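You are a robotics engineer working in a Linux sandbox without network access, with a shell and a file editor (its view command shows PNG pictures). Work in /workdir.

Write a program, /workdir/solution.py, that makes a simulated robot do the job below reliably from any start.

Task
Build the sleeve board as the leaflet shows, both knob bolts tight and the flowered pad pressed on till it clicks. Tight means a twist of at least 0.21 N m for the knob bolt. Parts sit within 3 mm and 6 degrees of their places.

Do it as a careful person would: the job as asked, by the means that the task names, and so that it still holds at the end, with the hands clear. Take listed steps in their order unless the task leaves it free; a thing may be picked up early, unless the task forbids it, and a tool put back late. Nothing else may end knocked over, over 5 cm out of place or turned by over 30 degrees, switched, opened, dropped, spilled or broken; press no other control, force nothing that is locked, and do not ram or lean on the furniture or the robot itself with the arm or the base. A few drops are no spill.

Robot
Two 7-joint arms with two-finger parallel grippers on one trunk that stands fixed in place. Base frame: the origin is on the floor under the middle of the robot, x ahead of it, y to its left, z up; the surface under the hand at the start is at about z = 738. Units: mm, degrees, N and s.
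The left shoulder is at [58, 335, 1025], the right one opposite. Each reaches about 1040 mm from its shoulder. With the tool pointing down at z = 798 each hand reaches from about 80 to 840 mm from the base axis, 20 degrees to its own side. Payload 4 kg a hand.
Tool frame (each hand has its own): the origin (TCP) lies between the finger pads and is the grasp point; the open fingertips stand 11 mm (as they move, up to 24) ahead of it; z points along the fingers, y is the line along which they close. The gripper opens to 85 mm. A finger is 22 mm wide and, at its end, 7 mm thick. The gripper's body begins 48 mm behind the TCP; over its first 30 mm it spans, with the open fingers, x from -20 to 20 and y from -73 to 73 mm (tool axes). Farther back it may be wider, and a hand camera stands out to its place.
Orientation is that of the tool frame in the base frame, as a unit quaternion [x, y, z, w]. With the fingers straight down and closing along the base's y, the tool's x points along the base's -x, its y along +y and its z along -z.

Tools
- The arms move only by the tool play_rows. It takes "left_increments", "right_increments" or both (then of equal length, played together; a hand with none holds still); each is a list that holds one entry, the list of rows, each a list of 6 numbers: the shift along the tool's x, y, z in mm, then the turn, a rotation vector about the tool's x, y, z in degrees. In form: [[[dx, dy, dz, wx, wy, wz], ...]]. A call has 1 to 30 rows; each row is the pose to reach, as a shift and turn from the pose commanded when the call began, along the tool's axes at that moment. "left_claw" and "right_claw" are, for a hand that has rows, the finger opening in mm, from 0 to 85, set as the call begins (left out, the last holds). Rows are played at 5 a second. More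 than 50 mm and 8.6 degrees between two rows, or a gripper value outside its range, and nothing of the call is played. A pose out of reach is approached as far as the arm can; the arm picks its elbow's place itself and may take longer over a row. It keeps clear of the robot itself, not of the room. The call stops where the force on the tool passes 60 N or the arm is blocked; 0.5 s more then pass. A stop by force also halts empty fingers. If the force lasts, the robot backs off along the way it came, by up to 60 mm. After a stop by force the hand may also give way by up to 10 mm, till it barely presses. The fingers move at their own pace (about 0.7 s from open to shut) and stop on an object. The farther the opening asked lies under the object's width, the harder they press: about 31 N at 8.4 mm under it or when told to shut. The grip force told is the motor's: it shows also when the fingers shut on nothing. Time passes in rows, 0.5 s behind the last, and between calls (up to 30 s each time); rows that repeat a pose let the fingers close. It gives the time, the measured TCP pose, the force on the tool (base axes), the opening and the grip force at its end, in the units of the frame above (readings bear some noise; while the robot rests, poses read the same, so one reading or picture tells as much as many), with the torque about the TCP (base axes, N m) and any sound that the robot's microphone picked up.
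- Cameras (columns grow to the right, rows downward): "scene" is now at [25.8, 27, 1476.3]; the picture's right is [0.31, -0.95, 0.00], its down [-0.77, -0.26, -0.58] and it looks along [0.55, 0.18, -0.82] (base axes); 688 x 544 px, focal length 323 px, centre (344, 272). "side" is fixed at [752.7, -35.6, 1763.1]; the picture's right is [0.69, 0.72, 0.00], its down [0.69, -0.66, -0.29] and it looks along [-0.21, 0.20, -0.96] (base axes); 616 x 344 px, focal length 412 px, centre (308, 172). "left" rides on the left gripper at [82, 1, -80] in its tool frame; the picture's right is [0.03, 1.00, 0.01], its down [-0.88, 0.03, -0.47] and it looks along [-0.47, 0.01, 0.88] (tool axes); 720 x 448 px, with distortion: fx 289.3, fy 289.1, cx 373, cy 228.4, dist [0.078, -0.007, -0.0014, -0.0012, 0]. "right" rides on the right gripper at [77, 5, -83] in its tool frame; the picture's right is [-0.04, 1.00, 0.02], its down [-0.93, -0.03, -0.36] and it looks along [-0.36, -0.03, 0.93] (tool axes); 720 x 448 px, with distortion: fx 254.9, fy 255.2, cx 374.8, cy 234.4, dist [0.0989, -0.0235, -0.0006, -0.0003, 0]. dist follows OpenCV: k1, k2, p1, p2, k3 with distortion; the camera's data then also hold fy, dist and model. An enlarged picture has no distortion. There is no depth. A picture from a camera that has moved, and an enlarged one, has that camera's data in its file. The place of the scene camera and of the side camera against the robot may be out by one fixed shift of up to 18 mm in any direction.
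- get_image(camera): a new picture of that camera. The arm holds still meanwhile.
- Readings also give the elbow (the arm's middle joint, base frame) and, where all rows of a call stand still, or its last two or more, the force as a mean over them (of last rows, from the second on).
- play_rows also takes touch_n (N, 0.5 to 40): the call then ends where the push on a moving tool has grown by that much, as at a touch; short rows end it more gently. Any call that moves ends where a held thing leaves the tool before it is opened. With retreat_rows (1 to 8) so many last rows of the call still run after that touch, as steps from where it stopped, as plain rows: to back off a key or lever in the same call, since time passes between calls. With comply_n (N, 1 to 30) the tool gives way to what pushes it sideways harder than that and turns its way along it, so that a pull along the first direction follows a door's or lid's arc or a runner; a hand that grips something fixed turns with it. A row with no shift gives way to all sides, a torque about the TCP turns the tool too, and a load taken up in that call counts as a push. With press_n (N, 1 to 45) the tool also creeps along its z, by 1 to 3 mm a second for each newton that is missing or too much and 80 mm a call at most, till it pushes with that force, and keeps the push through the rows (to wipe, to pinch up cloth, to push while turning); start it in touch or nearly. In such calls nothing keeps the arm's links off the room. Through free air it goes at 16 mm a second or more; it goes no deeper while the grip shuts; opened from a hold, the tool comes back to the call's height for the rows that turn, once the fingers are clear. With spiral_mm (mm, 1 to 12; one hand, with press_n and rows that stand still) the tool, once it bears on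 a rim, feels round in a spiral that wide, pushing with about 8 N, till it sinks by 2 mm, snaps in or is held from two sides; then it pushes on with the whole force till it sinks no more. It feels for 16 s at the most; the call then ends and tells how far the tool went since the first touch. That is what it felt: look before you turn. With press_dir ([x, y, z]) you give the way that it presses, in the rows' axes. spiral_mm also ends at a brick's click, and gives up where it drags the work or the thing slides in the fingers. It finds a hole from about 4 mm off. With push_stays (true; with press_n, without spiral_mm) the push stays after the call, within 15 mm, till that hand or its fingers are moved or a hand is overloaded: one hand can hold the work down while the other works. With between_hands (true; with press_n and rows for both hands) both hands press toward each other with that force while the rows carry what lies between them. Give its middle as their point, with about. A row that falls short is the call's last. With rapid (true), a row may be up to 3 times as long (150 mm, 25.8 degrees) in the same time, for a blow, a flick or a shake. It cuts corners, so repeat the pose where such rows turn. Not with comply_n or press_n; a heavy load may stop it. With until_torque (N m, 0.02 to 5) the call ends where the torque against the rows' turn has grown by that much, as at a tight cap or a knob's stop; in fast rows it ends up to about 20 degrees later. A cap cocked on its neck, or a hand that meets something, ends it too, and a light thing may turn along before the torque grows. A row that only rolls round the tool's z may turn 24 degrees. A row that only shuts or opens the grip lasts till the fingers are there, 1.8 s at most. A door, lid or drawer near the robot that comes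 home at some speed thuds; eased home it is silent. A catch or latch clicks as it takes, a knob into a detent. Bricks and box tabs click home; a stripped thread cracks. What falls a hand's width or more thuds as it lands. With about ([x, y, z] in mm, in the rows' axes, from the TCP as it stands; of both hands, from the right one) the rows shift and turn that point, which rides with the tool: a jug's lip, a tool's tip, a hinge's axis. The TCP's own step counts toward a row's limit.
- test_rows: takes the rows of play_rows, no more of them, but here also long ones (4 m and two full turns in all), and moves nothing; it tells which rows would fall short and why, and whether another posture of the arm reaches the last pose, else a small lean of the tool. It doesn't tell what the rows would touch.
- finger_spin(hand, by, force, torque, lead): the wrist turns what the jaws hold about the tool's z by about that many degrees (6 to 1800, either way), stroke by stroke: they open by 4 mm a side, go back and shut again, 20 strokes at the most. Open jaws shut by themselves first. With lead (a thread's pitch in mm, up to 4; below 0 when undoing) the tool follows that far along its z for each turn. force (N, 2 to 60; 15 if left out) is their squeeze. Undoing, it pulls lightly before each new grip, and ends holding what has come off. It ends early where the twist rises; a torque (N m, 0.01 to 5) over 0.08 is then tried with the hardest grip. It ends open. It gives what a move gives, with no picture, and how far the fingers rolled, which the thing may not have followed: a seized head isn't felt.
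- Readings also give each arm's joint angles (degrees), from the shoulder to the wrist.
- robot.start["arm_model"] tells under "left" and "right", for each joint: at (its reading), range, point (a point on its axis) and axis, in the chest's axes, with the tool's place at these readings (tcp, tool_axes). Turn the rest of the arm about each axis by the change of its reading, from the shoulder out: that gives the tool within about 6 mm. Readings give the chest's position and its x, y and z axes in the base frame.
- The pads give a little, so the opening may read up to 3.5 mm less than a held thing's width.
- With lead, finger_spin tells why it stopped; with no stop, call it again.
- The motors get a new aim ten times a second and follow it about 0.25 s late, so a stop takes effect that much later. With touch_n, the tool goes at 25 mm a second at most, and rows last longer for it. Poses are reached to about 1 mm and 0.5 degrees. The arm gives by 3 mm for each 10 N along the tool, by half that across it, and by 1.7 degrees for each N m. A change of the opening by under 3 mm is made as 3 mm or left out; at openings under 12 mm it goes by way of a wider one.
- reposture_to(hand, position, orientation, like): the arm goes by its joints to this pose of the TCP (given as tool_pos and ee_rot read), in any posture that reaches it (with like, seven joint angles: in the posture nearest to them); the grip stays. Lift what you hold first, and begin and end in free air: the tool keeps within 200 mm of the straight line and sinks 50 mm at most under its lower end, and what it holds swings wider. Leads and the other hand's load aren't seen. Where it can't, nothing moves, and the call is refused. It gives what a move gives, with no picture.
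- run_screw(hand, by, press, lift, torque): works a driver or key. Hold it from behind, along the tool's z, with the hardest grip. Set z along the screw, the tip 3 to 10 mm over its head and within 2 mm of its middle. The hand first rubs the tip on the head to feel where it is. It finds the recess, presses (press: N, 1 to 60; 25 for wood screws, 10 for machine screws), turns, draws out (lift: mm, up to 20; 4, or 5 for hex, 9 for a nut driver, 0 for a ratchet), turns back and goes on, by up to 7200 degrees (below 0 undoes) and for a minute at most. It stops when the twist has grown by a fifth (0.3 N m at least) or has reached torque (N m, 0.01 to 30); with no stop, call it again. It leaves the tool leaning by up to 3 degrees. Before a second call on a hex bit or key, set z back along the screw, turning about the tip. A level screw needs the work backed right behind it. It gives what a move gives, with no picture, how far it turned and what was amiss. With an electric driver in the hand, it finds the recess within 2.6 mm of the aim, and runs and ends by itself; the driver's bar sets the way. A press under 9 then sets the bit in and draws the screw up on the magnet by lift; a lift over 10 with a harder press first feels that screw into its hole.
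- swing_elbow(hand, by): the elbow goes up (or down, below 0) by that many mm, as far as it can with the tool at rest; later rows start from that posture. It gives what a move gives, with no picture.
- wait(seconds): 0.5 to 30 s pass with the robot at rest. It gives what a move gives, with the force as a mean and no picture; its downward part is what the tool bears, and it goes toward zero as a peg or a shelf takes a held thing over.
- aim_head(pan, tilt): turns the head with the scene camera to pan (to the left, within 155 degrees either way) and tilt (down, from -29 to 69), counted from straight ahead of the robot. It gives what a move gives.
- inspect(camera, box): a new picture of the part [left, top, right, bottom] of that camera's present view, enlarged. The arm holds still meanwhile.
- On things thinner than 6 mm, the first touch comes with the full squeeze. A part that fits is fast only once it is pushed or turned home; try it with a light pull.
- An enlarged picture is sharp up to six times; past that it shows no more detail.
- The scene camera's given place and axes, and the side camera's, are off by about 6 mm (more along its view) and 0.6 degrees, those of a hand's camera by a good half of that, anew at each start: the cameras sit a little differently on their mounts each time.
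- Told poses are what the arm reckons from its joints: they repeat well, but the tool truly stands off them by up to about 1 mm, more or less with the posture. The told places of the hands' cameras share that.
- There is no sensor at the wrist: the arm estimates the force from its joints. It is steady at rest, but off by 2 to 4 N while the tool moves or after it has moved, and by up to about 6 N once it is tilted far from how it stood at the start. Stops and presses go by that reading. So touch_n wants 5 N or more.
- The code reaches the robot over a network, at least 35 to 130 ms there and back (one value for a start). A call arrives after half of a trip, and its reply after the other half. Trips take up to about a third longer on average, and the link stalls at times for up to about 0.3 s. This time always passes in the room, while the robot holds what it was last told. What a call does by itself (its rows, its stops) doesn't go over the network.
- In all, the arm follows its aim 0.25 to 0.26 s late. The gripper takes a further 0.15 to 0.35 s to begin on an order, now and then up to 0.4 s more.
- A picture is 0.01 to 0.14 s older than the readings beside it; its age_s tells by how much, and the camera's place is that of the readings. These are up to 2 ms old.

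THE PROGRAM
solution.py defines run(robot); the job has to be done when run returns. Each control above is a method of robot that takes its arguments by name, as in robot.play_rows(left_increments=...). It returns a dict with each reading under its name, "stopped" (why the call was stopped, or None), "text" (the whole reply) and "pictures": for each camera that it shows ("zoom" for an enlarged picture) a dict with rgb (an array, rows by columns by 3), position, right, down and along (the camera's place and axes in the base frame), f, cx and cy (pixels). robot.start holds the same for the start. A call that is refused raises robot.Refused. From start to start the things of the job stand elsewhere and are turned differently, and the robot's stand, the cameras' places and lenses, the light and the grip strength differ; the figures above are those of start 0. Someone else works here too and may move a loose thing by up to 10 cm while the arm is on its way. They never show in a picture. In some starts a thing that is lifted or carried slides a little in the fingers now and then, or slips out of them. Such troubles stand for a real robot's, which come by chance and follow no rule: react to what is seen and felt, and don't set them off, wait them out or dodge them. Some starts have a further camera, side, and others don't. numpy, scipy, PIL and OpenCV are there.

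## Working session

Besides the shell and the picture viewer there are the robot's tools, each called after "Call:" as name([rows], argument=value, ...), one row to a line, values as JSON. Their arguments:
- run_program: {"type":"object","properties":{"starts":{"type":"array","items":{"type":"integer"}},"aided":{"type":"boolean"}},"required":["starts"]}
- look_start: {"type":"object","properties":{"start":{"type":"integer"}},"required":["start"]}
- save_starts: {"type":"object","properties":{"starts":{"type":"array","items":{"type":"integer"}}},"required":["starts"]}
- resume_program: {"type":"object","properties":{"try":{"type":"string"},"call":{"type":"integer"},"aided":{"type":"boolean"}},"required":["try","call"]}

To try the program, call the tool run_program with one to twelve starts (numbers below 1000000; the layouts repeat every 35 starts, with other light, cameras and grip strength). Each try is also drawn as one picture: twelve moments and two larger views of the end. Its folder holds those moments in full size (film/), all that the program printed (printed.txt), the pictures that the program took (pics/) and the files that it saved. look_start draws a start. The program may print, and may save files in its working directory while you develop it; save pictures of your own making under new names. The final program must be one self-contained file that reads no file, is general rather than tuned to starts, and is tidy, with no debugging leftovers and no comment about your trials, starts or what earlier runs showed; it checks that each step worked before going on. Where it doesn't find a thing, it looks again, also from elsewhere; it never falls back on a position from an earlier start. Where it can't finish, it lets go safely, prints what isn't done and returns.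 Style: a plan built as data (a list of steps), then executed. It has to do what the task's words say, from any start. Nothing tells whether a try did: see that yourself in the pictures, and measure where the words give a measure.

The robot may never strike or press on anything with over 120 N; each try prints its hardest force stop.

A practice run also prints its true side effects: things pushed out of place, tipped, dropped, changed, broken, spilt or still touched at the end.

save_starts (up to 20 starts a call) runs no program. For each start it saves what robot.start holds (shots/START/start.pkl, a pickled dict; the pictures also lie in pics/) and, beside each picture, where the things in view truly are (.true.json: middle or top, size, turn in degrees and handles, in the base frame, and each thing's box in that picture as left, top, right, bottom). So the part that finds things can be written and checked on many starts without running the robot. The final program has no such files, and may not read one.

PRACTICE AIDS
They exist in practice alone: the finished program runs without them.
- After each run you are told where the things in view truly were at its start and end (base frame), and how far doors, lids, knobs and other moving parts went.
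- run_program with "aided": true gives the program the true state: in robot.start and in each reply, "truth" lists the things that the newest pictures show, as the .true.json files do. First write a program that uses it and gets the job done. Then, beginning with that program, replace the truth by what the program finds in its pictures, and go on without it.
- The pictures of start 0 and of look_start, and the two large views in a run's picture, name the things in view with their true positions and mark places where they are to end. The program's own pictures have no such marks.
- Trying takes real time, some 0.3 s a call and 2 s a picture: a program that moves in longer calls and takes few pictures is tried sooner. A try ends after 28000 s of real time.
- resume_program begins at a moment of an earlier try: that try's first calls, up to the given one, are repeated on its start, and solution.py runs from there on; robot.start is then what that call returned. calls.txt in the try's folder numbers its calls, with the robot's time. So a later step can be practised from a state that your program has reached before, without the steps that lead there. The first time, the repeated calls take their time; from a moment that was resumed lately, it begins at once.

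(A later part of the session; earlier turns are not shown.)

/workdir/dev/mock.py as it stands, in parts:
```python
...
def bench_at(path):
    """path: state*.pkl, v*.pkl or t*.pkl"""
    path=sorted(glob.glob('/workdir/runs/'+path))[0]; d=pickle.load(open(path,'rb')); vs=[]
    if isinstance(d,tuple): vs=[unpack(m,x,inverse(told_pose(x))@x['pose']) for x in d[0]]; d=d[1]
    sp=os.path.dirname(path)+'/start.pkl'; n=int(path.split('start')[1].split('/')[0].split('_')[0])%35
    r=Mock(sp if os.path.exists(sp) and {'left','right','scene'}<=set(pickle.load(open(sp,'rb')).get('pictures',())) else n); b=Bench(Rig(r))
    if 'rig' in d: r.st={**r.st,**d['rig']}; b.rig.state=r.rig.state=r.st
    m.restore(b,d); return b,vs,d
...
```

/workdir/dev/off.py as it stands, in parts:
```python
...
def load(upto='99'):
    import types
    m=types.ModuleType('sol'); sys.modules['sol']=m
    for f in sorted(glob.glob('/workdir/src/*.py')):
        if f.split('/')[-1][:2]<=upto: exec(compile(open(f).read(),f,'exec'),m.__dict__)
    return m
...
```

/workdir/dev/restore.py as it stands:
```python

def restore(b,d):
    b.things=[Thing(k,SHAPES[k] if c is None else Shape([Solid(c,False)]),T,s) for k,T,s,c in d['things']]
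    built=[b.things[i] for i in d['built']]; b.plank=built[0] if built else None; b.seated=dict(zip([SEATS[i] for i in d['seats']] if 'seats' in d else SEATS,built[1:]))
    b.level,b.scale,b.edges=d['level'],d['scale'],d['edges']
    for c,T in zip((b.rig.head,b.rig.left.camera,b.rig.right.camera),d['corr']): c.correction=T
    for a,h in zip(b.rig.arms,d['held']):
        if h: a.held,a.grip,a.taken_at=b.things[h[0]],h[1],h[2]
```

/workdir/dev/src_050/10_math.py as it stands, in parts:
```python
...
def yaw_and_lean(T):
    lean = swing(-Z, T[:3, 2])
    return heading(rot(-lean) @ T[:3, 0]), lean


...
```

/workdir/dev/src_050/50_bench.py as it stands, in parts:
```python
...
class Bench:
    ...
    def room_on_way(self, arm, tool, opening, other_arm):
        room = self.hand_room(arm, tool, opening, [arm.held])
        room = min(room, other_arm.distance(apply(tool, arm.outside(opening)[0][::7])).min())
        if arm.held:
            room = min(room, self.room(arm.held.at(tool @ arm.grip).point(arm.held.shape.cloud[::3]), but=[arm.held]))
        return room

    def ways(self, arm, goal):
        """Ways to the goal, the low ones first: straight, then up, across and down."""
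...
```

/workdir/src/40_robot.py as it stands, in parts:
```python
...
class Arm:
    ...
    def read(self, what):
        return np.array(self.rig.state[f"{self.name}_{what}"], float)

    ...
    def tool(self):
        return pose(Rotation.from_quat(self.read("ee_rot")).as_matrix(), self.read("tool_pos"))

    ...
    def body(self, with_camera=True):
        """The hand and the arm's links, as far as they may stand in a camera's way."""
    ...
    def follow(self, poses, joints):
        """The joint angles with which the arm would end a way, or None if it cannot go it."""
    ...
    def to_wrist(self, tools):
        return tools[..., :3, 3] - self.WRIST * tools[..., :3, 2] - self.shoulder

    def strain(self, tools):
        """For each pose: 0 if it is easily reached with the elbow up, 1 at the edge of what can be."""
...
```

Call:
run_program(starts=[222,223,224,225,226,227,228,229,230,231,232,233])

```text
start 222: the program ran to its end; ended at 1310 s after 798 calls; force stops 0; side effects: none; picture: runs/059_start222/film.png
truly, at the start (base frame, mm): base plank middle [541.0, 19.0, 749.0], turned -102.0 degrees; riser block middle [471.0, 420.0, 769.0], turned -107.0 degrees; tapered board middle [698.0, 103.0, 752.0], turned -113.0 degrees; dowel middle [476.0, 0.0, 760.0], turned -145.0 degrees; dowel middle [505.0, -11.0, 777.0], turned -140.0 degrees; dowel middle [571.0, -148.0, 760.0], turned 107.0 degrees; dowel middle [520.0, -122.0, 777.0], turned 51.0 degrees; washer middle [421.0, -327.0, 782.0], turned 93.0 degrees; washer middle [425.0, -392.0, 782.0], turned 76.0 degrees; flowered pad middle [401.0, 103.0, 749.0], turned -106.0 degrees; knob bolt middle [581.0, -221.0, 750.0], turned -124.0 degrees; knob bolt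 middle [574.0, -328.0, 750.0], turned -67.0 degrees; hardware stand middle [423.0, -360.0, 763.0], turned -87.0 degrees
truly, at the end (base frame, mm): base plank middle [540.0, 19.0, 749.0], turned -102.0 degrees; riser block middle [556.0, 97.0, 786.0], turned -102.0 degrees; tapered board middle [541.0, 20.0, 825.0], turned -102.0 degrees; dowel middle [545.0, 43.0, 808.0], turned -147.0 degrees; dowel middle [545.0, 43.0, 763.0], turned -147.0 degrees; dowel middle [563.0, 131.0, 807.0], turned 88.0 degrees; dowel middle [563.0, 130.0, 763.0], turned 57.0 degrees; washer middle [558.0, 102.0, 830.0], turned 81.0 degrees; washer middle [569.0, 158.0, 830.0], turned -134.0 degrees; flowered pad middle [529.0, -35.0, 838.0], turned -102.0 degrees; knob bolt middle [557.0, 102.0, 797.0], turned -82.0 degrees; knob bolt middle [569.0, 158.0, 797.0], turned -136.0 degrees; hardware stand middle [423.0, -360.0, 763.0], turned -87.0 degrees
The sleeve board is built.

start 223: the program ran to its end; ended at 1578 s after 879 calls; force stops 0; side effects: none; picture: runs/059_start223/film.png
truly, at the start (base frame, mm): base plank middle [503.0, 54.0, 741.0], turned -99.0 degrees; riser block middle [586.0, 346.0, 762.0], turned 175.0 degrees; tapered board middle [654.0, -21.0, 744.0], turned -102.0 degrees; dowel middle [429.0, -392.0, 752.0], turned -106.0 degrees; dowel middle [488.0, -60.0, 769.0], turned -164.0 degrees; dowel middle [300.0, -228.0, 752.0], turned 4.0 degrees; dowel middle [306.0, -94.0, 752.0], turned -134.0 degrees; washer middle [411.0, -248.0, 775.0], turned 82.0 degrees; washer middle [406.0, -316.0, 775.0], turned 66.0 degrees; flowered pad middle [364.0, 201.0, 741.0], turned 85.0 degrees; knob bolt middle [362.0, 18.0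, 742.0], turned -180.0 degrees; knob bolt middle [359.0, -96.0, 742.0], turned -111.0 degrees; hardware stand middle [409.0, -282.0, 756.0], turned -95.0 degrees; leaflet middle [863.0, 71.0, 872.0], turned -97.0 degrees
truly, at the end (base frame, mm): base plank middle [501.0, 55.0, 741.0], turned -99.0 degrees; riser block middle [513.0, 135.0, 779.0], turned -99.0 degrees; tapered board middle [500.0, 55.0, 819.0], turned -99.0 degrees; dowel middle [519.0, 170.0, 756.0], turned -151.0 degrees; dowel middle [518.0, 170.0, 801.0], turned -145.0 degrees; washer middle [522.0, 198.0, 825.0], turned 72.0 degrees; washer middle [514.0, 141.0, 825.0], turned 94.0 degrees; flowered pad middle [490.0, -2.0, 832.0], turned -100.0 degrees; knob bolt middle [514.0, 141.0, 790.0], turned -102.0 degrees; knob bolt middle [523.0, 198.0, 790.0], turned 91.0 degrees
put the second knob bolt in: the bolt slipped out of the fingers
The sleeve board is built.

start 224: the program ran to its end; ended at 1523 s after 935 calls; force stops 0; side effects: none; picture: runs/059_start224/film.png
truly, at the start (base frame, mm): base plank middle [476.0, 15.0, 740.0], turned -100.0 degrees; riser block middle [468.0, 338.0, 760.0], turned 153.0 degrees; tapered board middle [612.0, 19.0, 743.0], turned -92.0 degrees; dowel middle [517.0, -99.0, 750.0], turned -88.0 degrees; dowel middle [311.0, 10.0, 750.0], turned 62.0 degrees; dowel middle [534.0, -290.0, 750.0], turned 36.0 degrees; dowel middle [542.0, -258.0, 750.0], turned 88.0 degrees; washer middle [431.0, -226.0, 772.0], turned -106.0 degrees; washer middle [420.0, -290.0, 772.0], turned -95.0 degrees; flowered pad middle [376.0, 1.0, 740.0], turned -96.0 degrees; knob bolt middle [410.0, -484.0, 741.0], turned -79.0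 degrees; knob bolt middle [313.0, -160.0, 741.0], turned -11.0 degrees; hardware stand middle [426.0, -258.0, 754.0], turned -100.0 degrees; leaflet middle [842.0, 6.0, 854.0], turned -87.0 degrees
truly, at the end (base frame, mm): base plank middle [477.0, 16.0, 740.0], turned -100.0 degrees; riser block middle [490.0, 92.0, 776.0], turned -99.0 degrees; tapered board middle [477.0, 17.0, 815.0], turned -100.0 degrees; dowel middle [481.0, 40.0, 798.0], turned -88.0 degrees; dowel middle [495.0, 126.0, 754.0], turned 66.0 degrees; dowel middle [481.0, 39.0, 754.0], turned 88.0 degrees; washer middle [500.0, 153.0, 820.0], turned -151.0 degrees; washer middle [490.0, 98.0, 820.0], turned -61.0 degrees; flowered pad middle [468.0, -38.0, 827.0], turned -100.0 degrees; knob bolt middle [500.0, 153.0, 787.0], turned -161.0 degrees; knob bolt middle [491.0, 98.0, 787.0], turned -131.0 degrees
The sleeve board is built.

start 225: the program ran to its end; ended at 1215 s after 790 calls; force stops 0; side effects: none; picture: runs/059_start225/film.png
truly, at the start (base frame, mm): base plank middle [500.0, -12.0, 757.0], turned -102.0 degrees; riser block middle [373.0, 34.0, 777.0], turned -115.0 degrees; tapered board middle [674.0, 52.0, 760.0], turned 76.0 degrees; dowel middle [405.0, -205.0, 767.0], turned -96.0 degrees; dowel middle [415.0, 297.0, 784.0], turned 162.0 degrees; dowel middle [404.0, 391.0, 784.0], turned 159.0 degrees; dowel middle [401.0, -114.0, 767.0], turned -8.0 degrees; washer middle [484.0, -262.0, 790.0], turned -124.0 degrees; washer middle [465.0, -326.0, 790.0], turned 78.0 degrees; flowered pad middle [394.0, 280.0, 757.0], turned 80.0 degrees; knob bolt middle [628.0, -344.0, 758.0], turned -106.0 degrees; knob bolt middle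 [358.0, -308.0, 758.0], turned -158.0 degrees; hardware stand middle [475.0, -294.0, 771.0], turned -106.0 degrees; leaflet middle [877.0, -80.0, 885.0], turned -95.0 degrees
truly, at the end (base frame, mm): base plank middle [501.0, -12.0, 757.0], turned -102.0 degrees; riser block middle [516.0, 65.0, 794.0], turned -102.0 degrees; tapered board middle [500.0, -12.0, 834.0], turned -102.0 degrees; dowel middle [505.0, 11.0, 816.0], turned -96.0 degrees; dowel middle [505.0, 11.0, 771.0], turned 161.0 degrees; dowel middle [524.0, 99.0, 771.0], turned 149.0 degrees; dowel middle [524.0, 99.0, 816.0], turned -9.0 degrees; washer middle [517.0, 72.0, 839.0], turned -130.0 degrees; washer middle [529.0, 127.0, 839.0], turned 106.0 degrees; flowered pad middle [394.0, 280.0, 757.0], turned 80.0 degrees; knob bolt middle [619.0, -384.0, 758.0], turned -145.0 degrees; knob bolt middle [358.0, -308.0, 758.0], turned -158.0 degrees
put the first knob bolt in: the bolt slipped out of the fingers
put the first knob bolt in: reposture_to was refused: it found no way there; nothing moved
put the first knob bolt in: reposture_to was refused: it found no way there; nothing moved
put the first knob bolt in: reposture_to was refused: it found no way there; nothing moved
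put the first knob bolt in: the right arm could not follow its way
put the first knob bolt in: the right arm could not follow its way
put the first knob bolt in: reposture_to was refused: it found no way there; nothing moved
Not done: put the first knob bolt in; put the second knob bolt in; tighten both knob bolts; press the pad on till it clicks

start 226: the program ran to its end; ended at 1549 s after 826 calls; force stops 0; side effects: none; picture: runs/059_start226/film.png
truly, at the start (base frame, mm): base plank middle [398.0, 185.0, 742.0], turned -80.0 degrees; riser block middle [460.0, 561.0, 761.0], turned -61.0 degrees; tapered board middle [527.0, 287.0, 745.0], turned 93.0 degrees; dowel middle [317.0, 205.0, 752.0], turned 47.0 degrees; dowel middle [434.0, 189.0, 769.0], turned -66.0 degrees; dowel middle [450.0, -225.0, 752.0], turned 28.0 degrees; dowel middle [517.0, -263.0, 752.0], turned -37.0 degrees; washer middle [459.0, -94.0, 774.0], turned 88.0 degrees; washer middle [465.0, -160.0, 774.0], turned 118.0 degrees; flowered pad middle [307.0, 21.0, 742.0], turned -86.0 degrees; knob bolt middle [668.0, -228.0, 743.0], turned -76.0 degrees; knob bolt middle [414.0, -38.0, 743.0], turned -103.0 degrees; leaflet middle [724.0, 311.0, 856.0], turned -84.0 degrees; hardware stand middle [462.0, -127.0, 756.0], turned -84.0 degrees
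truly, at the end (base frame, mm): base plank middle [398.0, 186.0, 742.0], turned -81.0 degrees; riser block middle [386.0, 262.0, 778.0], turned -81.0 degrees; tapered board middle [400.0, 186.0, 817.0], turned -81.0 degrees; dowel middle [380.0, 296.0, 756.0], turned -67.0 degrees; dowel middle [396.0, 209.0, 800.0], turned 76.0 degrees; washer middle [376.0, 324.0, 822.0], turned 77.0 degrees; washer middle [385.0, 269.0, 822.0], turned 122.0 degrees; flowered pad middle [409.0, 131.0, 830.0], turned -81.0 degrees; knob bolt middle [376.0, 324.0, 789.0], turned -149.0 degrees; knob bolt middle [385.0, 269.0, 789.0], turned -104.0 degrees
The sleeve board is built.

start 227: the program ran to its end; ended at 1703 s after 968 calls; force stops 0; side effects: none; picture: runs/059_start227/film.png
truly, at the start (base frame, mm): base plank middle [652.0, 139.0, 748.0], turned -87.0 degrees; riser block middle [670.0, 387.0, 769.0], turned 177.0 degrees; tapered board middle [762.0, 150.0, 751.0], turned -94.0 degrees; dowel middle [714.0, 73.0, 756.0], turned -49.0 degrees; dowel middle [532.0, -29.0, 759.0], turned -83.0 degrees; dowel middle [590.0, -69.0, 759.0], turned 118.0 degrees; dowel middle [794.0, -118.0, 759.0], turned 111.0 degrees; washer middle [641.0, -160.0, 782.0], turned 94.0 degrees; washer middle [652.0, -228.0, 782.0], turned -70.0 degrees; flowered pad middle [531.0, 90.0, 748.0], turned -76.0 degrees; knob bolt middle [736.0, -246.0, 749.0], turned 147.0 degrees; knob bolt middle [705.0, -363.0, 749.0], turned 65.0 degrees; hardware stand middle [646.0, -194.0, 763.0], turned -81.0 degrees
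truly, at the end (base frame, mm): base plank middle [652.0, 139.0, 748.0], turned -87.0 degrees; riser block middle [648.0, 221.0, 787.0], turned -87.0 degrees; tapered board middle [652.0, 139.0, 828.0], turned -87.0 degrees; dowel middle [646.0, 257.0, 763.0], turned -8.0 degrees; dowel middle [646.0, 257.0, 809.0], turned -82.0 degrees; dowel middle [651.0, 164.0, 763.0], turned 119.0 degrees; dowel middle [651.0, 164.0, 809.0], turned 111.0 degrees; washer middle [645.0, 286.0, 833.0], turned 82.0 degrees; washer middle [648.0, 227.0, 833.0], turned -70.0 degrees; flowered pad middle [655.0, 80.0, 841.0], turned -87.0 degrees; knob bolt middle [647.0, 228.0, 798.0], turned 176.0 degrees; knob bolt middle [644.0, 287.0, 798.0], turned -102.0 degrees
put the second knob bolt in: the bolt is not where it was seen
The sleeve board is built.

start 228: the program ran to its end; ended at 1355 s after 800 calls; force stops 0; side effects: none; picture: runs/059_start228/film.png
truly, at the start (base frame, mm): base plank middle [554.0, 152.0, 750.0], turned -98.0 degrees; riser block middle [668.0, 439.0, 771.0], turned 94.0 degrees; tapered board middle [688.0, 87.0, 753.0], turned -88.0 degrees; dowel middle [336.0, 76.0, 761.0], turned 130.0 degrees; dowel middle [390.0, -132.0, 761.0], turned 25.0 degrees; dowel middle [358.0, -259.0, 761.0], turned 63.0 degrees; dowel middle [589.0, -191.0, 761.0], turned 156.0 degrees; washer middle [488.0, -159.0, 784.0], turned -102.0 degrees; washer middle [474.0, -227.0, 784.0], turned -107.0 degrees; flowered pad middle [435.0, 215.0, 750.0], turned -106.0 degrees; knob bolt middle [393.0, -189.0, 767.0], turned -154.0 degrees; knob bolt middle [396.0, -21.0, 751.0], turned 159.0 degrees; hardware stand middle [481.0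, -193.0, 765.0], turned -102.0 degrees
truly, at the end (base frame, mm): base plank middle [554.0, 153.0, 750.0], turned -99.0 degrees; riser block middle [566.0, 234.0, 788.0], turned -98.0 degrees; tapered board middle [554.0, 154.0, 830.0], turned -98.0 degrees; dowel middle [572.0, 270.0, 765.0], turned 128.0 degrees; dowel middle [558.0, 177.0, 765.0], turned 62.0 degrees; dowel middle [558.0, 178.0, 811.0], turned 157.0 degrees; washer middle [576.0, 300.0, 835.0], turned -97.0 degrees; washer middle [567.0, 241.0, 835.0], turned -107.0 degrees; flowered pad middle [546.0, 95.0, 843.0], turned -98.0 degrees; knob bolt middle [576.0, 300.0, 800.0], turned 66.0 degrees; knob bolt middle [567.0, 241.0, 800.0], turned 41.0 degrees
The sleeve board is built.

start 229: the program ran to its end; ended at 1458 s after 809 calls; force stops 0; side effects: none; picture: runs/059_start229/film.png
truly, at the start (base frame, mm): base plank middle [550.0, -59.0, 740.0], turned -86.0 degrees; riser block middle [436.0, 278.0, 760.0], turned 151.0 degrees; tapered board middle [683.0, 66.0, 743.0], turned -67.0 degrees; dowel middle [350.0, -84.0, 751.0], turned 4.0 degrees; dowel middle [684.0, -442.0, 751.0], turned 140.0 degrees; dowel middle [574.0, -253.0, 751.0], turned 82.0 degrees; dowel middle [383.0, -27.0, 768.0], turned 129.0 degrees; washer middle [569.0, -339.0, 773.0], turned -50.0 degrees; washer middle [585.0, -403.0, 773.0], turned -79.0 degrees; flowered pad middle [387.0, 63.0, 740.0], turned -93.0 degrees; knob bolt middle [439.0, -302.0, 741.0], turned -16.0 degrees; knob bolt middle [452.0, -160.0, 741.0], turned 174.0 degrees; hardware stand middle [577.0, -371.0, 755.0], turned -76.0 degrees
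truly, at the end (base frame, mm): base plank middle [550.0, -58.0, 740.0], turned -86.0 degrees; riser block middle [545.0, 21.0, 777.0], turned -86.0 degrees; tapered board middle [550.0, -57.0, 817.0], turned -86.0 degrees; dowel middle [543.0, 56.0, 799.0], turned 5.0 degrees; dowel middle [549.0, -34.0, 799.0], turned 83.0 degrees; dowel middle [549.0, -34.0, 755.0], turned 132.0 degrees; washer middle [545.0, 28.0, 822.0], turned -45.0 degrees; washer middle [541.0, 84.0, 822.0], turned -42.0 degrees; flowered pad middle [554.0, -114.0, 829.0], turned -86.0 degrees; knob bolt middle [541.0, 84.0, 788.0], turned 66.0 degrees; knob bolt middle [545.0, 27.0, 788.0], turned -57.0 degrees
The sleeve board is built.

start 230: the program ran to its end; ended at 1570 s after 862 calls; force stops 0; side effects: none; picture: runs/059_start230/film.png
truly, at the start (base frame, mm): base plank middle [750.0, 180.0, 741.0], turned -96.0 degrees; riser block middle [904.0, 458.0, 761.0], turned -22.0 degrees; tapered board middle [875.0, 153.0, 744.0], turned 99.0 degrees; dowel middle [541.0, 69.0, 752.0], turned 10.0 degrees; dowel middle [687.0, -78.0, 752.0], turned 21.0 degrees; dowel middle [620.0, 255.0, 769.0], turned 134.0 degrees; dowel middle [657.0, -272.0, 752.0], turned 17.0 degrees; washer middle [703.0, -155.0, 774.0], turned -96.0 degrees; washer middle [693.0, -221.0, 774.0], turned 82.0 degrees; flowered pad middle [635.0, 263.0, 741.0], turned -88.0 degrees; knob bolt middle [563.0, -107.0, 742.0], turned -151.0 degrees; knob bolt middle [876.0, -208.0, 742.0], turned -34.0 degrees; hardware stand middle [698.0, -188.0, 756.0], turned -98.0 degrees
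truly, at the end (base frame, mm): base plank middle [749.0, 181.0, 741.0], turned -96.0 degrees; riser block middle [757.0, 259.0, 778.0], turned -96.0 degrees; tapered board middle [749.0, 181.0, 818.0], turned -96.0 degrees; dowel middle [752.0, 204.0, 756.0], turned -19.0 degrees; dowel middle [761.0, 295.0, 800.0], turned 33.0 degrees; dowel middle [761.0, 294.0, 756.0], turned 128.0 degrees; dowel middle [752.0, 205.0, 800.0], turned 15.0 degrees; washer middle [764.0, 323.0, 823.0], turned -77.0 degrees; washer middle [758.0, 266.0, 824.0], turned 78.0 degrees; flowered pad middle [743.0, 125.0, 831.0], turned -96.0 degrees; knob bolt middle [764.0, 323.0, 790.0], turned 48.0 degrees; knob bolt middle [758.0, 266.0, 790.0], turned 39.0 degrees
press the pad on till it clicks: the fingers met something on their way to the pad
The sleeve board is built.

start 231: the program ran to its end; ended at 1467 s after 844 calls; force stops 0; side effects: none; picture: runs/059_start231/film.png
truly, at the start (base frame, mm): base plank middle [485.0, -8.0, 750.0], turned -98.0 degrees; riser block middle [481.0, 331.0, 771.0], turned -164.0 degrees; tapered board middle [628.0, 31.0, 753.0], turned -95.0 degrees; dowel middle [326.0, -59.0, 761.0], turned -88.0 degrees; dowel middle [361.0, -184.0, 761.0], turned 131.0 degrees; dowel middle [406.0, -23.0, 761.0], turned 66.0 degrees; dowel middle [458.0, -433.0, 761.0], turned -173.0 degrees; washer middle [395.0, -272.0, 785.0], turned 129.0 degrees; washer middle [413.0, -338.0, 785.0], turned 118.0 degrees; flowered pad middle [346.0, 137.0, 750.0], turned -100.0 degrees; knob bolt middle [718.0, 70.0, 751.0], turned 100.0 degrees; knob bolt middle [646.0, -299.0, 751.0], turned -132.0 degrees; hardware stand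 middle [404.0, -305.0, 765.0], turned -74.0 degrees
truly, at the end (base frame, mm): base plank middle [484.0, -5.0, 750.0], turned -97.0 degrees; riser block middle [495.0, 76.0, 789.0], turned -97.0 degrees; tapered board middle [486.0, -6.0, 830.0], turned -97.0 degrees; dowel middle [499.0, 112.0, 812.0], turned -85.0 degrees; dowel middle [488.0, 19.0, 765.0], turned 128.0 degrees; dowel middle [488.0, 19.0, 812.0], turned 68.0 degrees; washer middle [496.0, 83.0, 836.0], turned 126.0 degrees; washer middle [504.0, 142.0, 836.0], turned 147.0 degrees; flowered pad middle [478.0, -64.0, 843.0], turned -97.0 degrees; knob bolt middle [495.0, 83.0, 801.0], turned -144.0 degrees; knob bolt middle [503.0, 142.0, 801.0], turned -88.0 degrees; hardware stand middle [404.0, -305.0, 765.0], turned -74.0 degrees
The sleeve board is built.

start 232: the program ran to its end; ended at 1496 s after 791 calls; force stops 0; side effects: none; picture: runs/059_start232/film.png
truly, at the start (base frame, mm): base plank middle [420.0, 186.0, 755.0], turned -87.0 degrees; riser block middle [315.0, 508.0, 775.0], turned 33.0 degrees; tapered board middle [587.0, 285.0, 758.0], turned -72.0 degrees; dowel middle [401.0, 92.0, 783.0], turned -28.0 degrees; dowel middle [373.0, 193.0, 783.0], turned -72.0 degrees; dowel middle [520.0, -270.0, 766.0], turned -170.0 degrees; dowel middle [412.0, -44.0, 766.0], turned -158.0 degrees; washer middle [483.0, -129.0, 788.0], turned 115.0 degrees; washer middle [489.0, -197.0, 788.0], turned 75.0 degrees; flowered pad middle [312.0, -44.0, 755.0], turned -82.0 degrees; knob bolt middle [507.0, -45.0, 756.0], turned -72.0 degrees; knob bolt middle [376.0, -226.0, 756.0], turned -120.0 degrees; hardware stand middle [486.0, -163.0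, 769.0], turned -85.0 degrees; leaflet middle [793.0, 117.0, 871.0], turned -76.0 degrees
truly, at the end (base frame, mm): base plank middle [420.0, 186.0, 755.0], turned -86.0 degrees; riser block middle [415.0, 266.0, 793.0], turned -86.0 degrees; tapered board middle [420.0, 187.0, 833.0], turned -87.0 degrees; dowel middle [418.0, 210.0, 769.0], turned -33.0 degrees; dowel middle [413.0, 301.0, 769.0], turned -72.0 degrees; dowel middle [418.0, 211.0, 815.0], turned -131.0 degrees; dowel middle [413.0, 302.0, 815.0], turned -158.0 degrees; washer middle [410.0, 331.0, 838.0], turned 121.0 degrees; washer middle [414.0, 274.0, 838.0], turned 77.0 degrees; flowered pad middle [423.0, 129.0, 846.0], turned -86.0 degrees; knob bolt middle [414.0, 273.0, 804.0], turned 62.0 degrees; knob bolt middle [410.0, 331.0, 804.0], turned 86.0 degrees
The sleeve board is built.

start 233: the program ran to its end; ended at 1638 s after 983 calls; force stops 0; side effects: none; picture: runs/059_start233/film.png
truly, at the start (base frame, mm): base plank middle [487.0, 236.0, 755.0], turned -86.0 degrees; riser block middle [498.0, 536.0, 775.0], turned -138.0 degrees; tapered board middle [622.0, 245.0, 757.0], turned 85.0 degrees; dowel middle [404.0, -31.0, 765.0], turned -41.0 degrees; dowel middle [516.0, 2.0, 765.0], turned -161.0 degrees; dowel middle [400.0, -62.0, 765.0], turned 146.0 degrees; dowel middle [622.0, -105.0, 765.0], turned 20.0 degrees; washer middle [505.0, -103.0, 788.0], turned -99.0 degrees; washer middle [508.0, -170.0, 788.0], turned 104.0 degrees; flowered pad middle [346.0, 221.0, 755.0], turned -86.0 degrees; knob bolt middle [625.0, 11.0, 755.0], turned -163.0 degrees; knob bolt middle [727.0, -74.0, 755.0], turned 144.0 degrees; hardware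 stand middle [506.0, -136.0, 769.0], turned -88.0 degrees; leaflet middle [820.0, 249.0, 869.0], turned -94.0 degrees
truly, at the end (base frame, mm): base plank middle [486.0, 232.0, 755.0], turned -86.0 degrees; riser block middle [481.0, 311.0, 792.0], turned -85.0 degrees; tapered board middle [487.0, 231.0, 833.0], turned -85.0 degrees; dowel middle [478.0, 347.0, 769.0], turned -160.0 degrees; dowel middle [485.0, 256.0, 814.0], turned 22.0 degrees; washer middle [476.0, 376.0, 838.0], turned -98.0 degrees; flowered pad middle [492.0, 174.0, 845.0], turned -85.0 degrees; knob bolt middle [476.0, 376.0, 803.0], turned 151.0 degrees; knob bolt middle [480.0, 318.0, 804.0], turned 151.0 degrees
The sleeve board is built.
```

```bash
cd /workdir; sed -n '/STEP 10/,$p' runs/059_start225/log.txt | grep -v -E 'rod |seated' | cut -c1-260; ls runs/059_start225/way*
```

```text
[521] STEP 10 put the first knob bolt in cpu 87
[526]   locate bolt[ 627.6 -345.4  758. ] y150.4 t82.2  m0.86 0.94 0.86 0.84
[531] picked bolt right cost 0.5 lean 30 open 27.9 of 27.6 F 35.0 
[532]   ! play_rows ['heard: thud', 'stopped in row 7 (right hand): the held thing left the tool; the commanded pose is now the measured one']
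[532] TROUBLE the bolt slipped out of the fingers | bring travel play 85.0 0.0
[532] RECOVER
[556] stock stand[ 476.1 -294.4  768.7] y-106.2 t0.1 pad[394.9 280.7 757.4] y80.0 t0.1 bolt[ 358.3 -309.1  758.1] y72.3 t82.2 | lacking ['bolt'] 3
[562]   locate bolt[ 614.2 -386.1  757.6] y119.0 t82.2  m0.77 0.92 0.62 0.74
[567] STEP 10 put the first knob bolt in cpu 121
[572]   locate bolt[ 614.9 -385.   757.7] y120.2 t82.2  m0.52 0.69 0.31 0.50
[578] picked bolt right cost 0.5 lean 30 open 28.4 of 27.6 F 35.5 
[578] NOWAY right
[580] TROUBLE reposture_to was refused: it found no way there; nothing moved | bring travel rest reposture call 85.0 28.4
[580] RECOVER
[606] stock stand[ 475.9 -294.5  768.7] y-106.2 t0.1 pad[394.7 280.8 757.5] y80.0 t0.1 bolt[ 358.3 -309.1  758.1] y72.3 t82.2 | lacking ['bolt'] 3
[612]   locate bolt[ 614.  -387.5  757.9] y121.3 t82.2  m0.65 0.72 0.54 0.67
[617] STEP 10 put the first knob bolt in cpu 158
[622]   locate bolt[ 615.3 -386.1  757.7] y123.9 t82.2  m0.58 0.78 0.48 0.49
[628] picked bolt right cost 1.3 lean 30 open 28.4 of 27.6 F 34.6 
[628] NOWAY right
[630] TROUBLE reposture_to was refused: it found no way there; nothing moved | bring travel rest reposture call 85.0 28.4
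[630] RECOVER
[656] stock stand[ 476.  -294.5  768.7] y-106.1 t0.1 pad[394.7 280.8 757.5] y80.0 t0.1 bolt[ 358.3 -309.1  758.1] y72.3 t82.2 | lacking ['bolt'] 3
[662]   locate bolt[ 618.2 -385.9  757.7] y122.4 t82.2  m0.76 0.90 0.58 0.76
[667] STEP 10 put the first knob bolt in cpu 196
[672]   locate bolt[ 618.4 -384.8  757.7] y123.5 t82.2  m0.60 0.71 0.40 0.63
[679] picked bolt right cost 0.1 lean 0 open 27.9 of 27.6 F 35.1 {'makeshift': True}
[679] NOWAY right
[681] TROUBLE reposture_to was refused: it found no way there; nothing moved | bring fetch lay_aside set_down travel rest reposture call 85.0 27.9
[681] RECOVER
[707] stock stand[ 475.9 -294.5  768.6] y-106.2 t0.1 pad[394.6 280.9 757.4] y80.0 t0.1 bolt[ 358.2 -309.1  758.1] y72.3 t82.2 | lacking ['bolt'] 3
[713]   locate bolt[ 617.  -386.2  758. ] y124.5 t82.2  m0.60 0.75 0.41 0.61
[718] STEP 10 put the first knob bolt in cpu 234
[723]   locate bolt[ 617.2 -384.8  757.7] y124.9 t82.1  m0.68 0.66 0.44 0.83
[731] picked bolt right cost 0.2 lean 30 open 28.4 of 27.6 F 35.2 {'makeshift': True}
[731] NOWAY right
[732]   ! play_rows ['right hand out of reach, approached as far as the arm can: row 11 (row 11: joint 5, 6 at its end (1 is at the shoulder); short by 21.0 mm and 0.0 degrees)']
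[732] TROUBLE the right arm could not follow its way | bring fetch lay_aside set_down travel rest rise play 85.0 28.4
[732] RECOVER
[737]   ! play_rows ['right hand out of reach, approached as far as the arm can: row 11 (row 11: joint 6 at its end (1 is at the shoulder); short by 22.0 mm and 0.0 degrees)']
[737] TROUBLE the right arm could not follow its way | recover clear_hands rest rise play 85.0 42.9
[737] RECOVER
[738]   ! play_rows ['right hand out of reach, approached as far as the arm can: row 1 (row 1: joint 5, 6 at its end (1 is at the shoulder); short by 5.0 mm and 0.0 degrees)']
[739]   ! play_rows ['right hand out of reach, approached as far as the arm can: row 1 (row 1: joint 5, 6 at its end (1 is at the shoulder); short by 18.0 mm and 0.0 degrees)']
[760] stock stand[ 475.9 -294.5  768.6] y-106.1 t0.1 pad[394.6 280.9 757.4] y80.0 t0.1 bolt[ 358.2 -309.1  758.1] y72.3 t82.2 | lacking ['bolt'] 3
[766]   locate bolt[ 620.5 -384.   757.9] y120.6 t82.2  m0.76 0.94 0.58 0.73
[771] STEP 10 put the first knob bolt in cpu 269
[776]   locate bolt[ 621.6 -383.8  758.1] y120.6 t82.3  m0.63 0.88 0.62 0.51
[782] picked bolt right cost 1.8 lean 40 open 27.9 of 27.6 F 35.1 
[782] NOWAY right
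[784] TROUBLE reposture_to was refused: it found no way there; nothing moved | bring travel rest reposture call 85.0 27.9
[790] END cpu 277 pics 273
runs/059_start225/way0578.pkl
runs/059_start225/way0628.pkl
runs/059_start225/way0679.pkl
runs/059_start225/way0731.pkl
runs/059_start225/way0782.pkl
```

View /workdir/runs/059_start225/film.png

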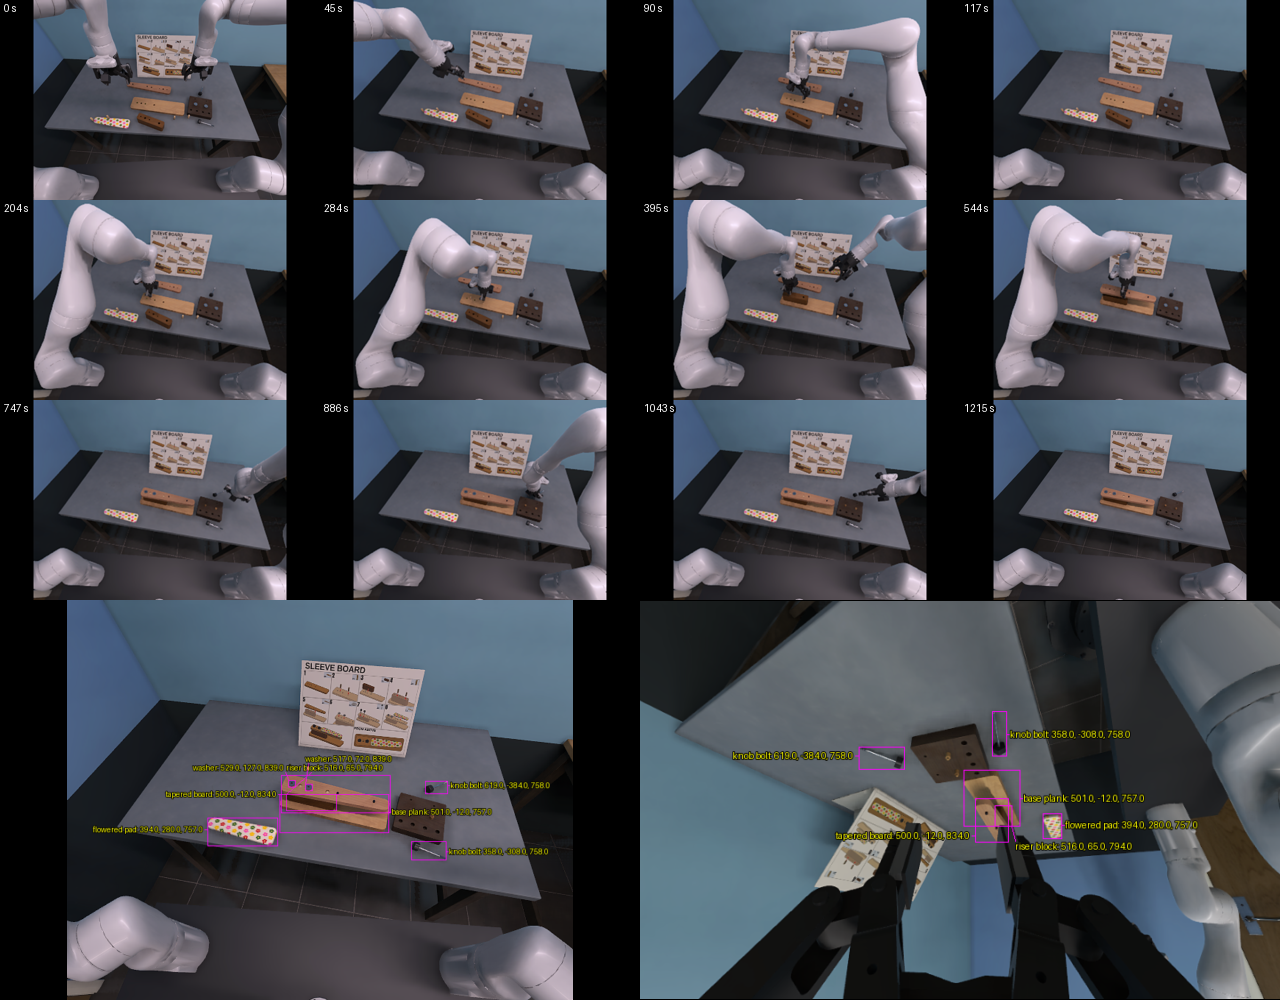

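```bash
cd /workdir && cat > dev/noway.py <<'EOF'
from mock import *
for p in sys.argv[1:]:
    b,_,d=bench_at(p); arm=getattr(b.rig,d['arm']); goal=d['goal']
    print(p,'joints',arm.joints,'elbow',arm.read('elbow'))
    print(' tool',arm.tool[:3,3],np.round(yaw_and_lean(arm.tool)[0]),yaw_and_lean(arm.tool)[1].round(),'goal',goal[:3,3].round(),np.round(yaw_and_lean(goal)[0]),yaw_and_lean(goal)[1].round(),'strain',arm.strain(np.array([arm.tool,goal])),'wrist',arm.to_wrist(arm.tool).round(),arm.to_wrist(goal).round())
    other=b.rig.other(arm).body()
    for k,way in enumerate(b.ways(arm,goal)):
        if k not in (3,9): continue
        rooms=np.array([b.room_on_way(arm,T,arm.opening,other) for T in way])
        q=arm.joints; n=0
        for T in way:
            q2=arm.follow([T],q)
            if q2 is None: break
            q=q2; n+=1
        print('  way',k,len(way),'room',rooms.min().round(),'follow',n,q.round())
print(' watch',arm.watch_joints.round())
EOF
dev/py dev/noway.py 059_start225/way0{578,628,679,731,782}.pkl; cat > /tmp/a.py <<'EOF'
import pickle,glob,os,numpy as np,re
for f in sorted(glob.glob('/workdir/runs/059_start225/*.pkl'),key=lambda f:(re.findall(r'\d{4}',os.path.basename(f)) or ['0'])[0]):
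    n=re.findall(r'\d{4}',os.path.basename(f))
    if not n or int(n[0])<500 or int(n[0])>680: continue
    d=pickle.load(open(f,'rb')); d=d[1] if isinstance(d,tuple) else d
    print(os.path.basename(f),d['rig']['right_joint angles'],d['rig']['right_elbow'],d['rig']['right_tool_pos'])
EOF
python3 /tmp/a.py
```

```text
059_start225/way0578.pkl joints [   9.2   42.3   -9.2  101.4 -123.2  -43.9   59.9] elbow [ 340. -290. 1337.]
 tool [ 590.  -341.5  819.6] -60.0 [-26. -15.   0.] goal [537. 115. 970.] -60.0 [45. 26. -0.] strain [0. 0.] wrist [451. 123.  62.] [599. 235. 137.]
  way 3 27 room 19.0 follow 16 [   1.   42.  -33.   69. -169.  -75.   91.]
  way 9 81 room 22.0 follow 24 [  -8.   39.  -44.   80. -142.  -73.  167.]
059_start225/way0628.pkl joints [  12.5   40.7   -2.9  104.  -125.9  -38.1   64.9] elbow [ 329.2 -275.9 1344.2]
 tool [ 586.1 -343.8  819.8] -56.0 [-25. -16.   0.] goal [535. 113. 971.] -71.0 [49. 17. -0.] strain [0. 0.] wrist [441. 115.  64.] [554. 212. 136.]
  way 3 27 room 19.0 follow 14 [   2.   34.  -25.   80. -169.  -64.   91.]
  way 9 79 room 22.0 follow 23 [  -7.   34.  -38.   86. -146.  -65.  166.]
059_start225/way0679.pkl joints [ -18.8   48.   -29.4   84.8 -153.5  -54.1  105.5] elbow [ 352.2 -435.9 1308.1]
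 tool [ 594.7 -349.5  817.8] -56.0 [ 0. -0.  0.] goal [ 573. -471.  812.] 30.0 [ 0.  0. -0.] strain [0. 0.] wrist [535. -21. 103.] [ 514. -141.   97.]
  way 3 27 room 36.0 follow 16 [ -36.   43.  -48.   76. -149.  -75.  169.]
  way 9 58 room 36.0 follow 17 [ -15.   36.  -17.   76. -169.  -70.   55.]
059_start225/way0731.pkl joints [ -32.1   70.1  -52.6   56.  -156.   -86.8  118.7] elbow [ 389. -546. 1173.]
 tool [ 597.7 -356.9  819.9] -55.0 [25. 17. -0.] goal [ 580. -467.  815.] 30.0 [-15.  26.   0.] strain [0. 0.] wrist [ 626. -153.   64.] [654. -60.  59.]
  way 3 33 room 36.0 follow 17 [ -24.   62.  -56.   42. -141. -112.  159.]
  way 9 65 room 36.0 follow 35 [ -14.   55.  -14.   43. -170. -106.  -21.]
059_start225/way0782.pkl joints [  22.5   44.5    3.4  103.3 -118.   -43.2   49.4] elbow [ 335.  -221.9 1325. ]
 tool [ 595.8 -341.1  822.7] -59.0 [-35. -20.   0.] goal [539. 112. 970.] -59.0 [36. 21. -0.] strain [0.   0.01] wrist [434. 161.  34.] [584. 264. 176.]
  way 3 27 room 19.0 follow 16 [  11.   39.  -21.   70. -167.  -74.   89.]
  way 9 81 room 21.0 follow 25 [   4.   36.  -31.   83. -141.  -71.  168.]
 watch [-44.  14.  35.  96. -30.  98. -41.]
v0506.pkl [51.5, 49.2, 22.8, 63.0, -18.2, 71.1, -92.6] [263.9, -82.9, 1298.0] [517.1, 71.5, 884.7]
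v0510.pkl [51.1, 50.2, 22.4, 63.5, -18.6, 69.9, -92.1] [269.0, -81.0, 1292.1] [517.5, 71.0, 870.4]
v0521.pkl [51.1, 48.6, 22.7, 60.8, -17.8, 74.0, -93.0] [264.1, -86.9, 1301.0] [517.7, 72.0, 901.8]
state0521_10.pkl [51.1, 48.6, 22.7, 60.8, -17.8, 74.0, -93.0] [264.1, -86.9, 1301.0] [517.7, 72.0, 901.8]
v0526.pkl [34.0, 35.9, 31.0, 114.9, 10.6, 10.1, -51.3] [270.1, -195.9, 1363.9] [585.9, -320.4, 843.1]
t0532.pkl [36.1, 21.2, 32.3, 106.7, 11.8, 31.3, -46.4] [188.9, -243.9, 1416.0] [583.3, -320.1, 969.3]
stock0556.pkl [-41.9, 14.1, 37.2, 95.8, -30.5, 98.2, -40.4] [134.9, -406.2, 1432.0] [280.2, -560.1, 1079.9]
v0565.pkl [5.2, 27.5, 2.9, 127.4, -85.7, -22.0, 47.1] [255.1, -318.1, 1397.9] [522.7, -427.9, 859.5]
state0567_10.pkl [5.2, 27.5, 2.9, 127.4, -85.7, -22.0, 47.1] [255.1, -318.1, 1397.9] [522.7, -427.9, 859.5]
v0567.pkl [5.2, 27.5, 2.9, 127.4, -85.7, -22.0, 47.1] [255.1, -318.1, 1397.9] [522.7, -427.9, 859.5]
v0572.pkl [8.4, 40.1, -10.3, 99.6, -127.4, -47.2, 64.0] [328.0, -295.8, 1347.0] [589.5, -341.4, 843.2]
way0578.pkl [9.2, 42.3, -9.2, 101.4, -123.2, -43.9, 59.9] [340.0, -290.0, 1337.0] [590.0, -341.5, 819.6]
t0580.pkl [2.9, 23.7, -18.7, 79.4, -141.5, -75.4, 91.5] [227.0, -327.1, 1411.0] [590.1, -342.2, 1079.9]
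stock0606.pkl [-44.4, 13.5, 33.9, 96.0, -30.0, 97.4, -41.3] [128.0, -406.0, 1433.0] [280.5, -559.7, 1079.9]
v0615.pkl [16.8, 28.0, 18.7, 127.7, -86.6, -14.5, 46.9] [252.0, -277.8, 1394.9] [522.2, -430.0, 860.7]
v0617.pkl [16.8, 28.0, 18.7, 127.7, -86.6, -14.5, 46.9] [252.0, -277.8, 1394.9] [522.2, -430.0, 860.7]
state0617_10.pkl [16.8, 28.0, 18.7, 127.7, -86.6, -14.5, 46.9] [252.0, -277.8, 1394.9] [522.2, -430.0, 860.7]
v0622.pkl [12.1, 38.8, -3.9, 101.7, -129.9, -42.3, 67.6] [318.8, -279.9, 1352.9] [587.3, -344.4, 842.9]
way0628.pkl [12.5, 40.7, -2.9, 104.0, -125.9, -38.1, 64.9] [329.2, -275.9, 1344.2] [586.1, -343.8, 819.8]
t0630.pkl [4.9, 21.4, -14.0, 81.9, -144.4, -71.9, 96.3] [212.0, -322.0, 1417.0] [584.8, -344.4, 1080.3]
stock0656.pkl [-42.9, 13.8, 35.8, 96.0, -30.3, 97.7, -40.9] [132.0, -405.9, 1433.2] [280.5, -560.0, 1079.5]
v0665.pkl [20.5, 29.1, 23.6, 127.4, -85.4, -11.7, 45.0] [255.8, -263.0, 1390.9] [525.9, -428.4, 858.3]
state0667_10.pkl [20.5, 29.1, 23.6, 127.4, -85.4, -11.7, 45.0] [255.8, -263.0, 1390.9] [525.9, -428.4, 858.3]
v0667.pkl [20.5, 29.1, 23.6, 127.4, -85.4, -11.7, 45.0] [255.8, -263.0, 1390.9] [525.9, -428.4, 858.3]
v0672.pkl [-18.6, 46.0, -29.5, 82.9, -155.2, -57.9, 105.8] [343.1, -431.9, 1319.1] [595.8, -350.2, 843.9]
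way0679.pkl [-18.8, 48.0, -29.4, 84.8, -153.5, -54.1, 105.5] [352.2, -435.9, 1308.1] [594.7, -349.5, 817.8]
```

```bash
cd /workdir && cat > /tmp/a.py <<'EOF'
import pickle,glob,os,numpy as np,re
all=[]
for run in sorted(glob.glob('/workdir/runs/05[089]*')):
    last={}
    for f in sorted(glob.glob(run+'/v*.pkl')):
        d=pickle.load(open(f,'rb'))[1]
        for k,a in enumerate(('left','right')):
            q=np.array(d['rig'][a+'_joint angles']); all.append(q)
            odd=abs(q[4])>85 or q[5]<0
            if odd and not last.get(a): print(f[14:],a,q.round(),'held' if d['held'][k] else '',[os.path.basename(x)[6:-4] for x in glob.glob(f.replace('/v','/f')[:-4]+'*')])
            last[a]=odd
all=np.array(all); print(len(all),np.percentile(all,[0.5,5,50,95,99.5],axis=0).round())
EOF
python3 /tmp/a.py
```

```text
050_start197/v0494.pkl left [ 44.  39. -16. 116.   6. -12.  11.]  ['bolt']
050_start198/v0491.pkl right [ 53.  49.  26. 104.  -5. -16. -22.]  ['bolt']
050_start200/v0499.pkl left [ 20.  38. -30. 126.  -0. -17.  29.]  ['bolt']
050_start200/v0563.pkl right [  29.   38.   32.  123. -140.   24.  130.]  ['bolt']
058_start213/v0088.pkl right [ 29.  36.  -3. 126. -29. -30.  14.]  ['dowel']
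058_start213/v0521.pkl left [ 32.  48.   9.  99. -94.  44. 134.]  ['bolt']
058_start216/v0538.pkl left [  73.   38.   27.  123. -168.   17.  148.]  ['bolt']
059_start223/v0508.pkl left [ -5.  50. -50. 123. -10.  -1.  74.]  ['bolt']
059_start225/v0565.pkl right [  5.  28.   3. 127. -86. -22.  47.]  ['washer']
059_start226/v0567.pkl left [ -5.  48. -18. 112. -88.  33. 150.]  ['bolt']
059_start227/v0538.pkl right [  0.  38.   2. 116. -10. -15.   4.]  ['bolt']
059_start229/v0083.pkl right [ -30.   68.  -59.   56. -127.  -79.  134.]  ['dowel']
059_start232/v0495.pkl left [ 42.  39. -17. 116.   6. -12.  11.]  ['bolt']
3796 [[ -58.    8.  -57.   25.  -87.  -18. -125.]
 [ -44.   14.  -36.   46.  -57.   33. -107.]
 [  11.   39.    9.   91.  -27.   66.  -50.]
 [  52.   61.   46.  118.   36.  100.   85.]
 [  66.   69.   59.  128.   68.  102.  119.]]
```

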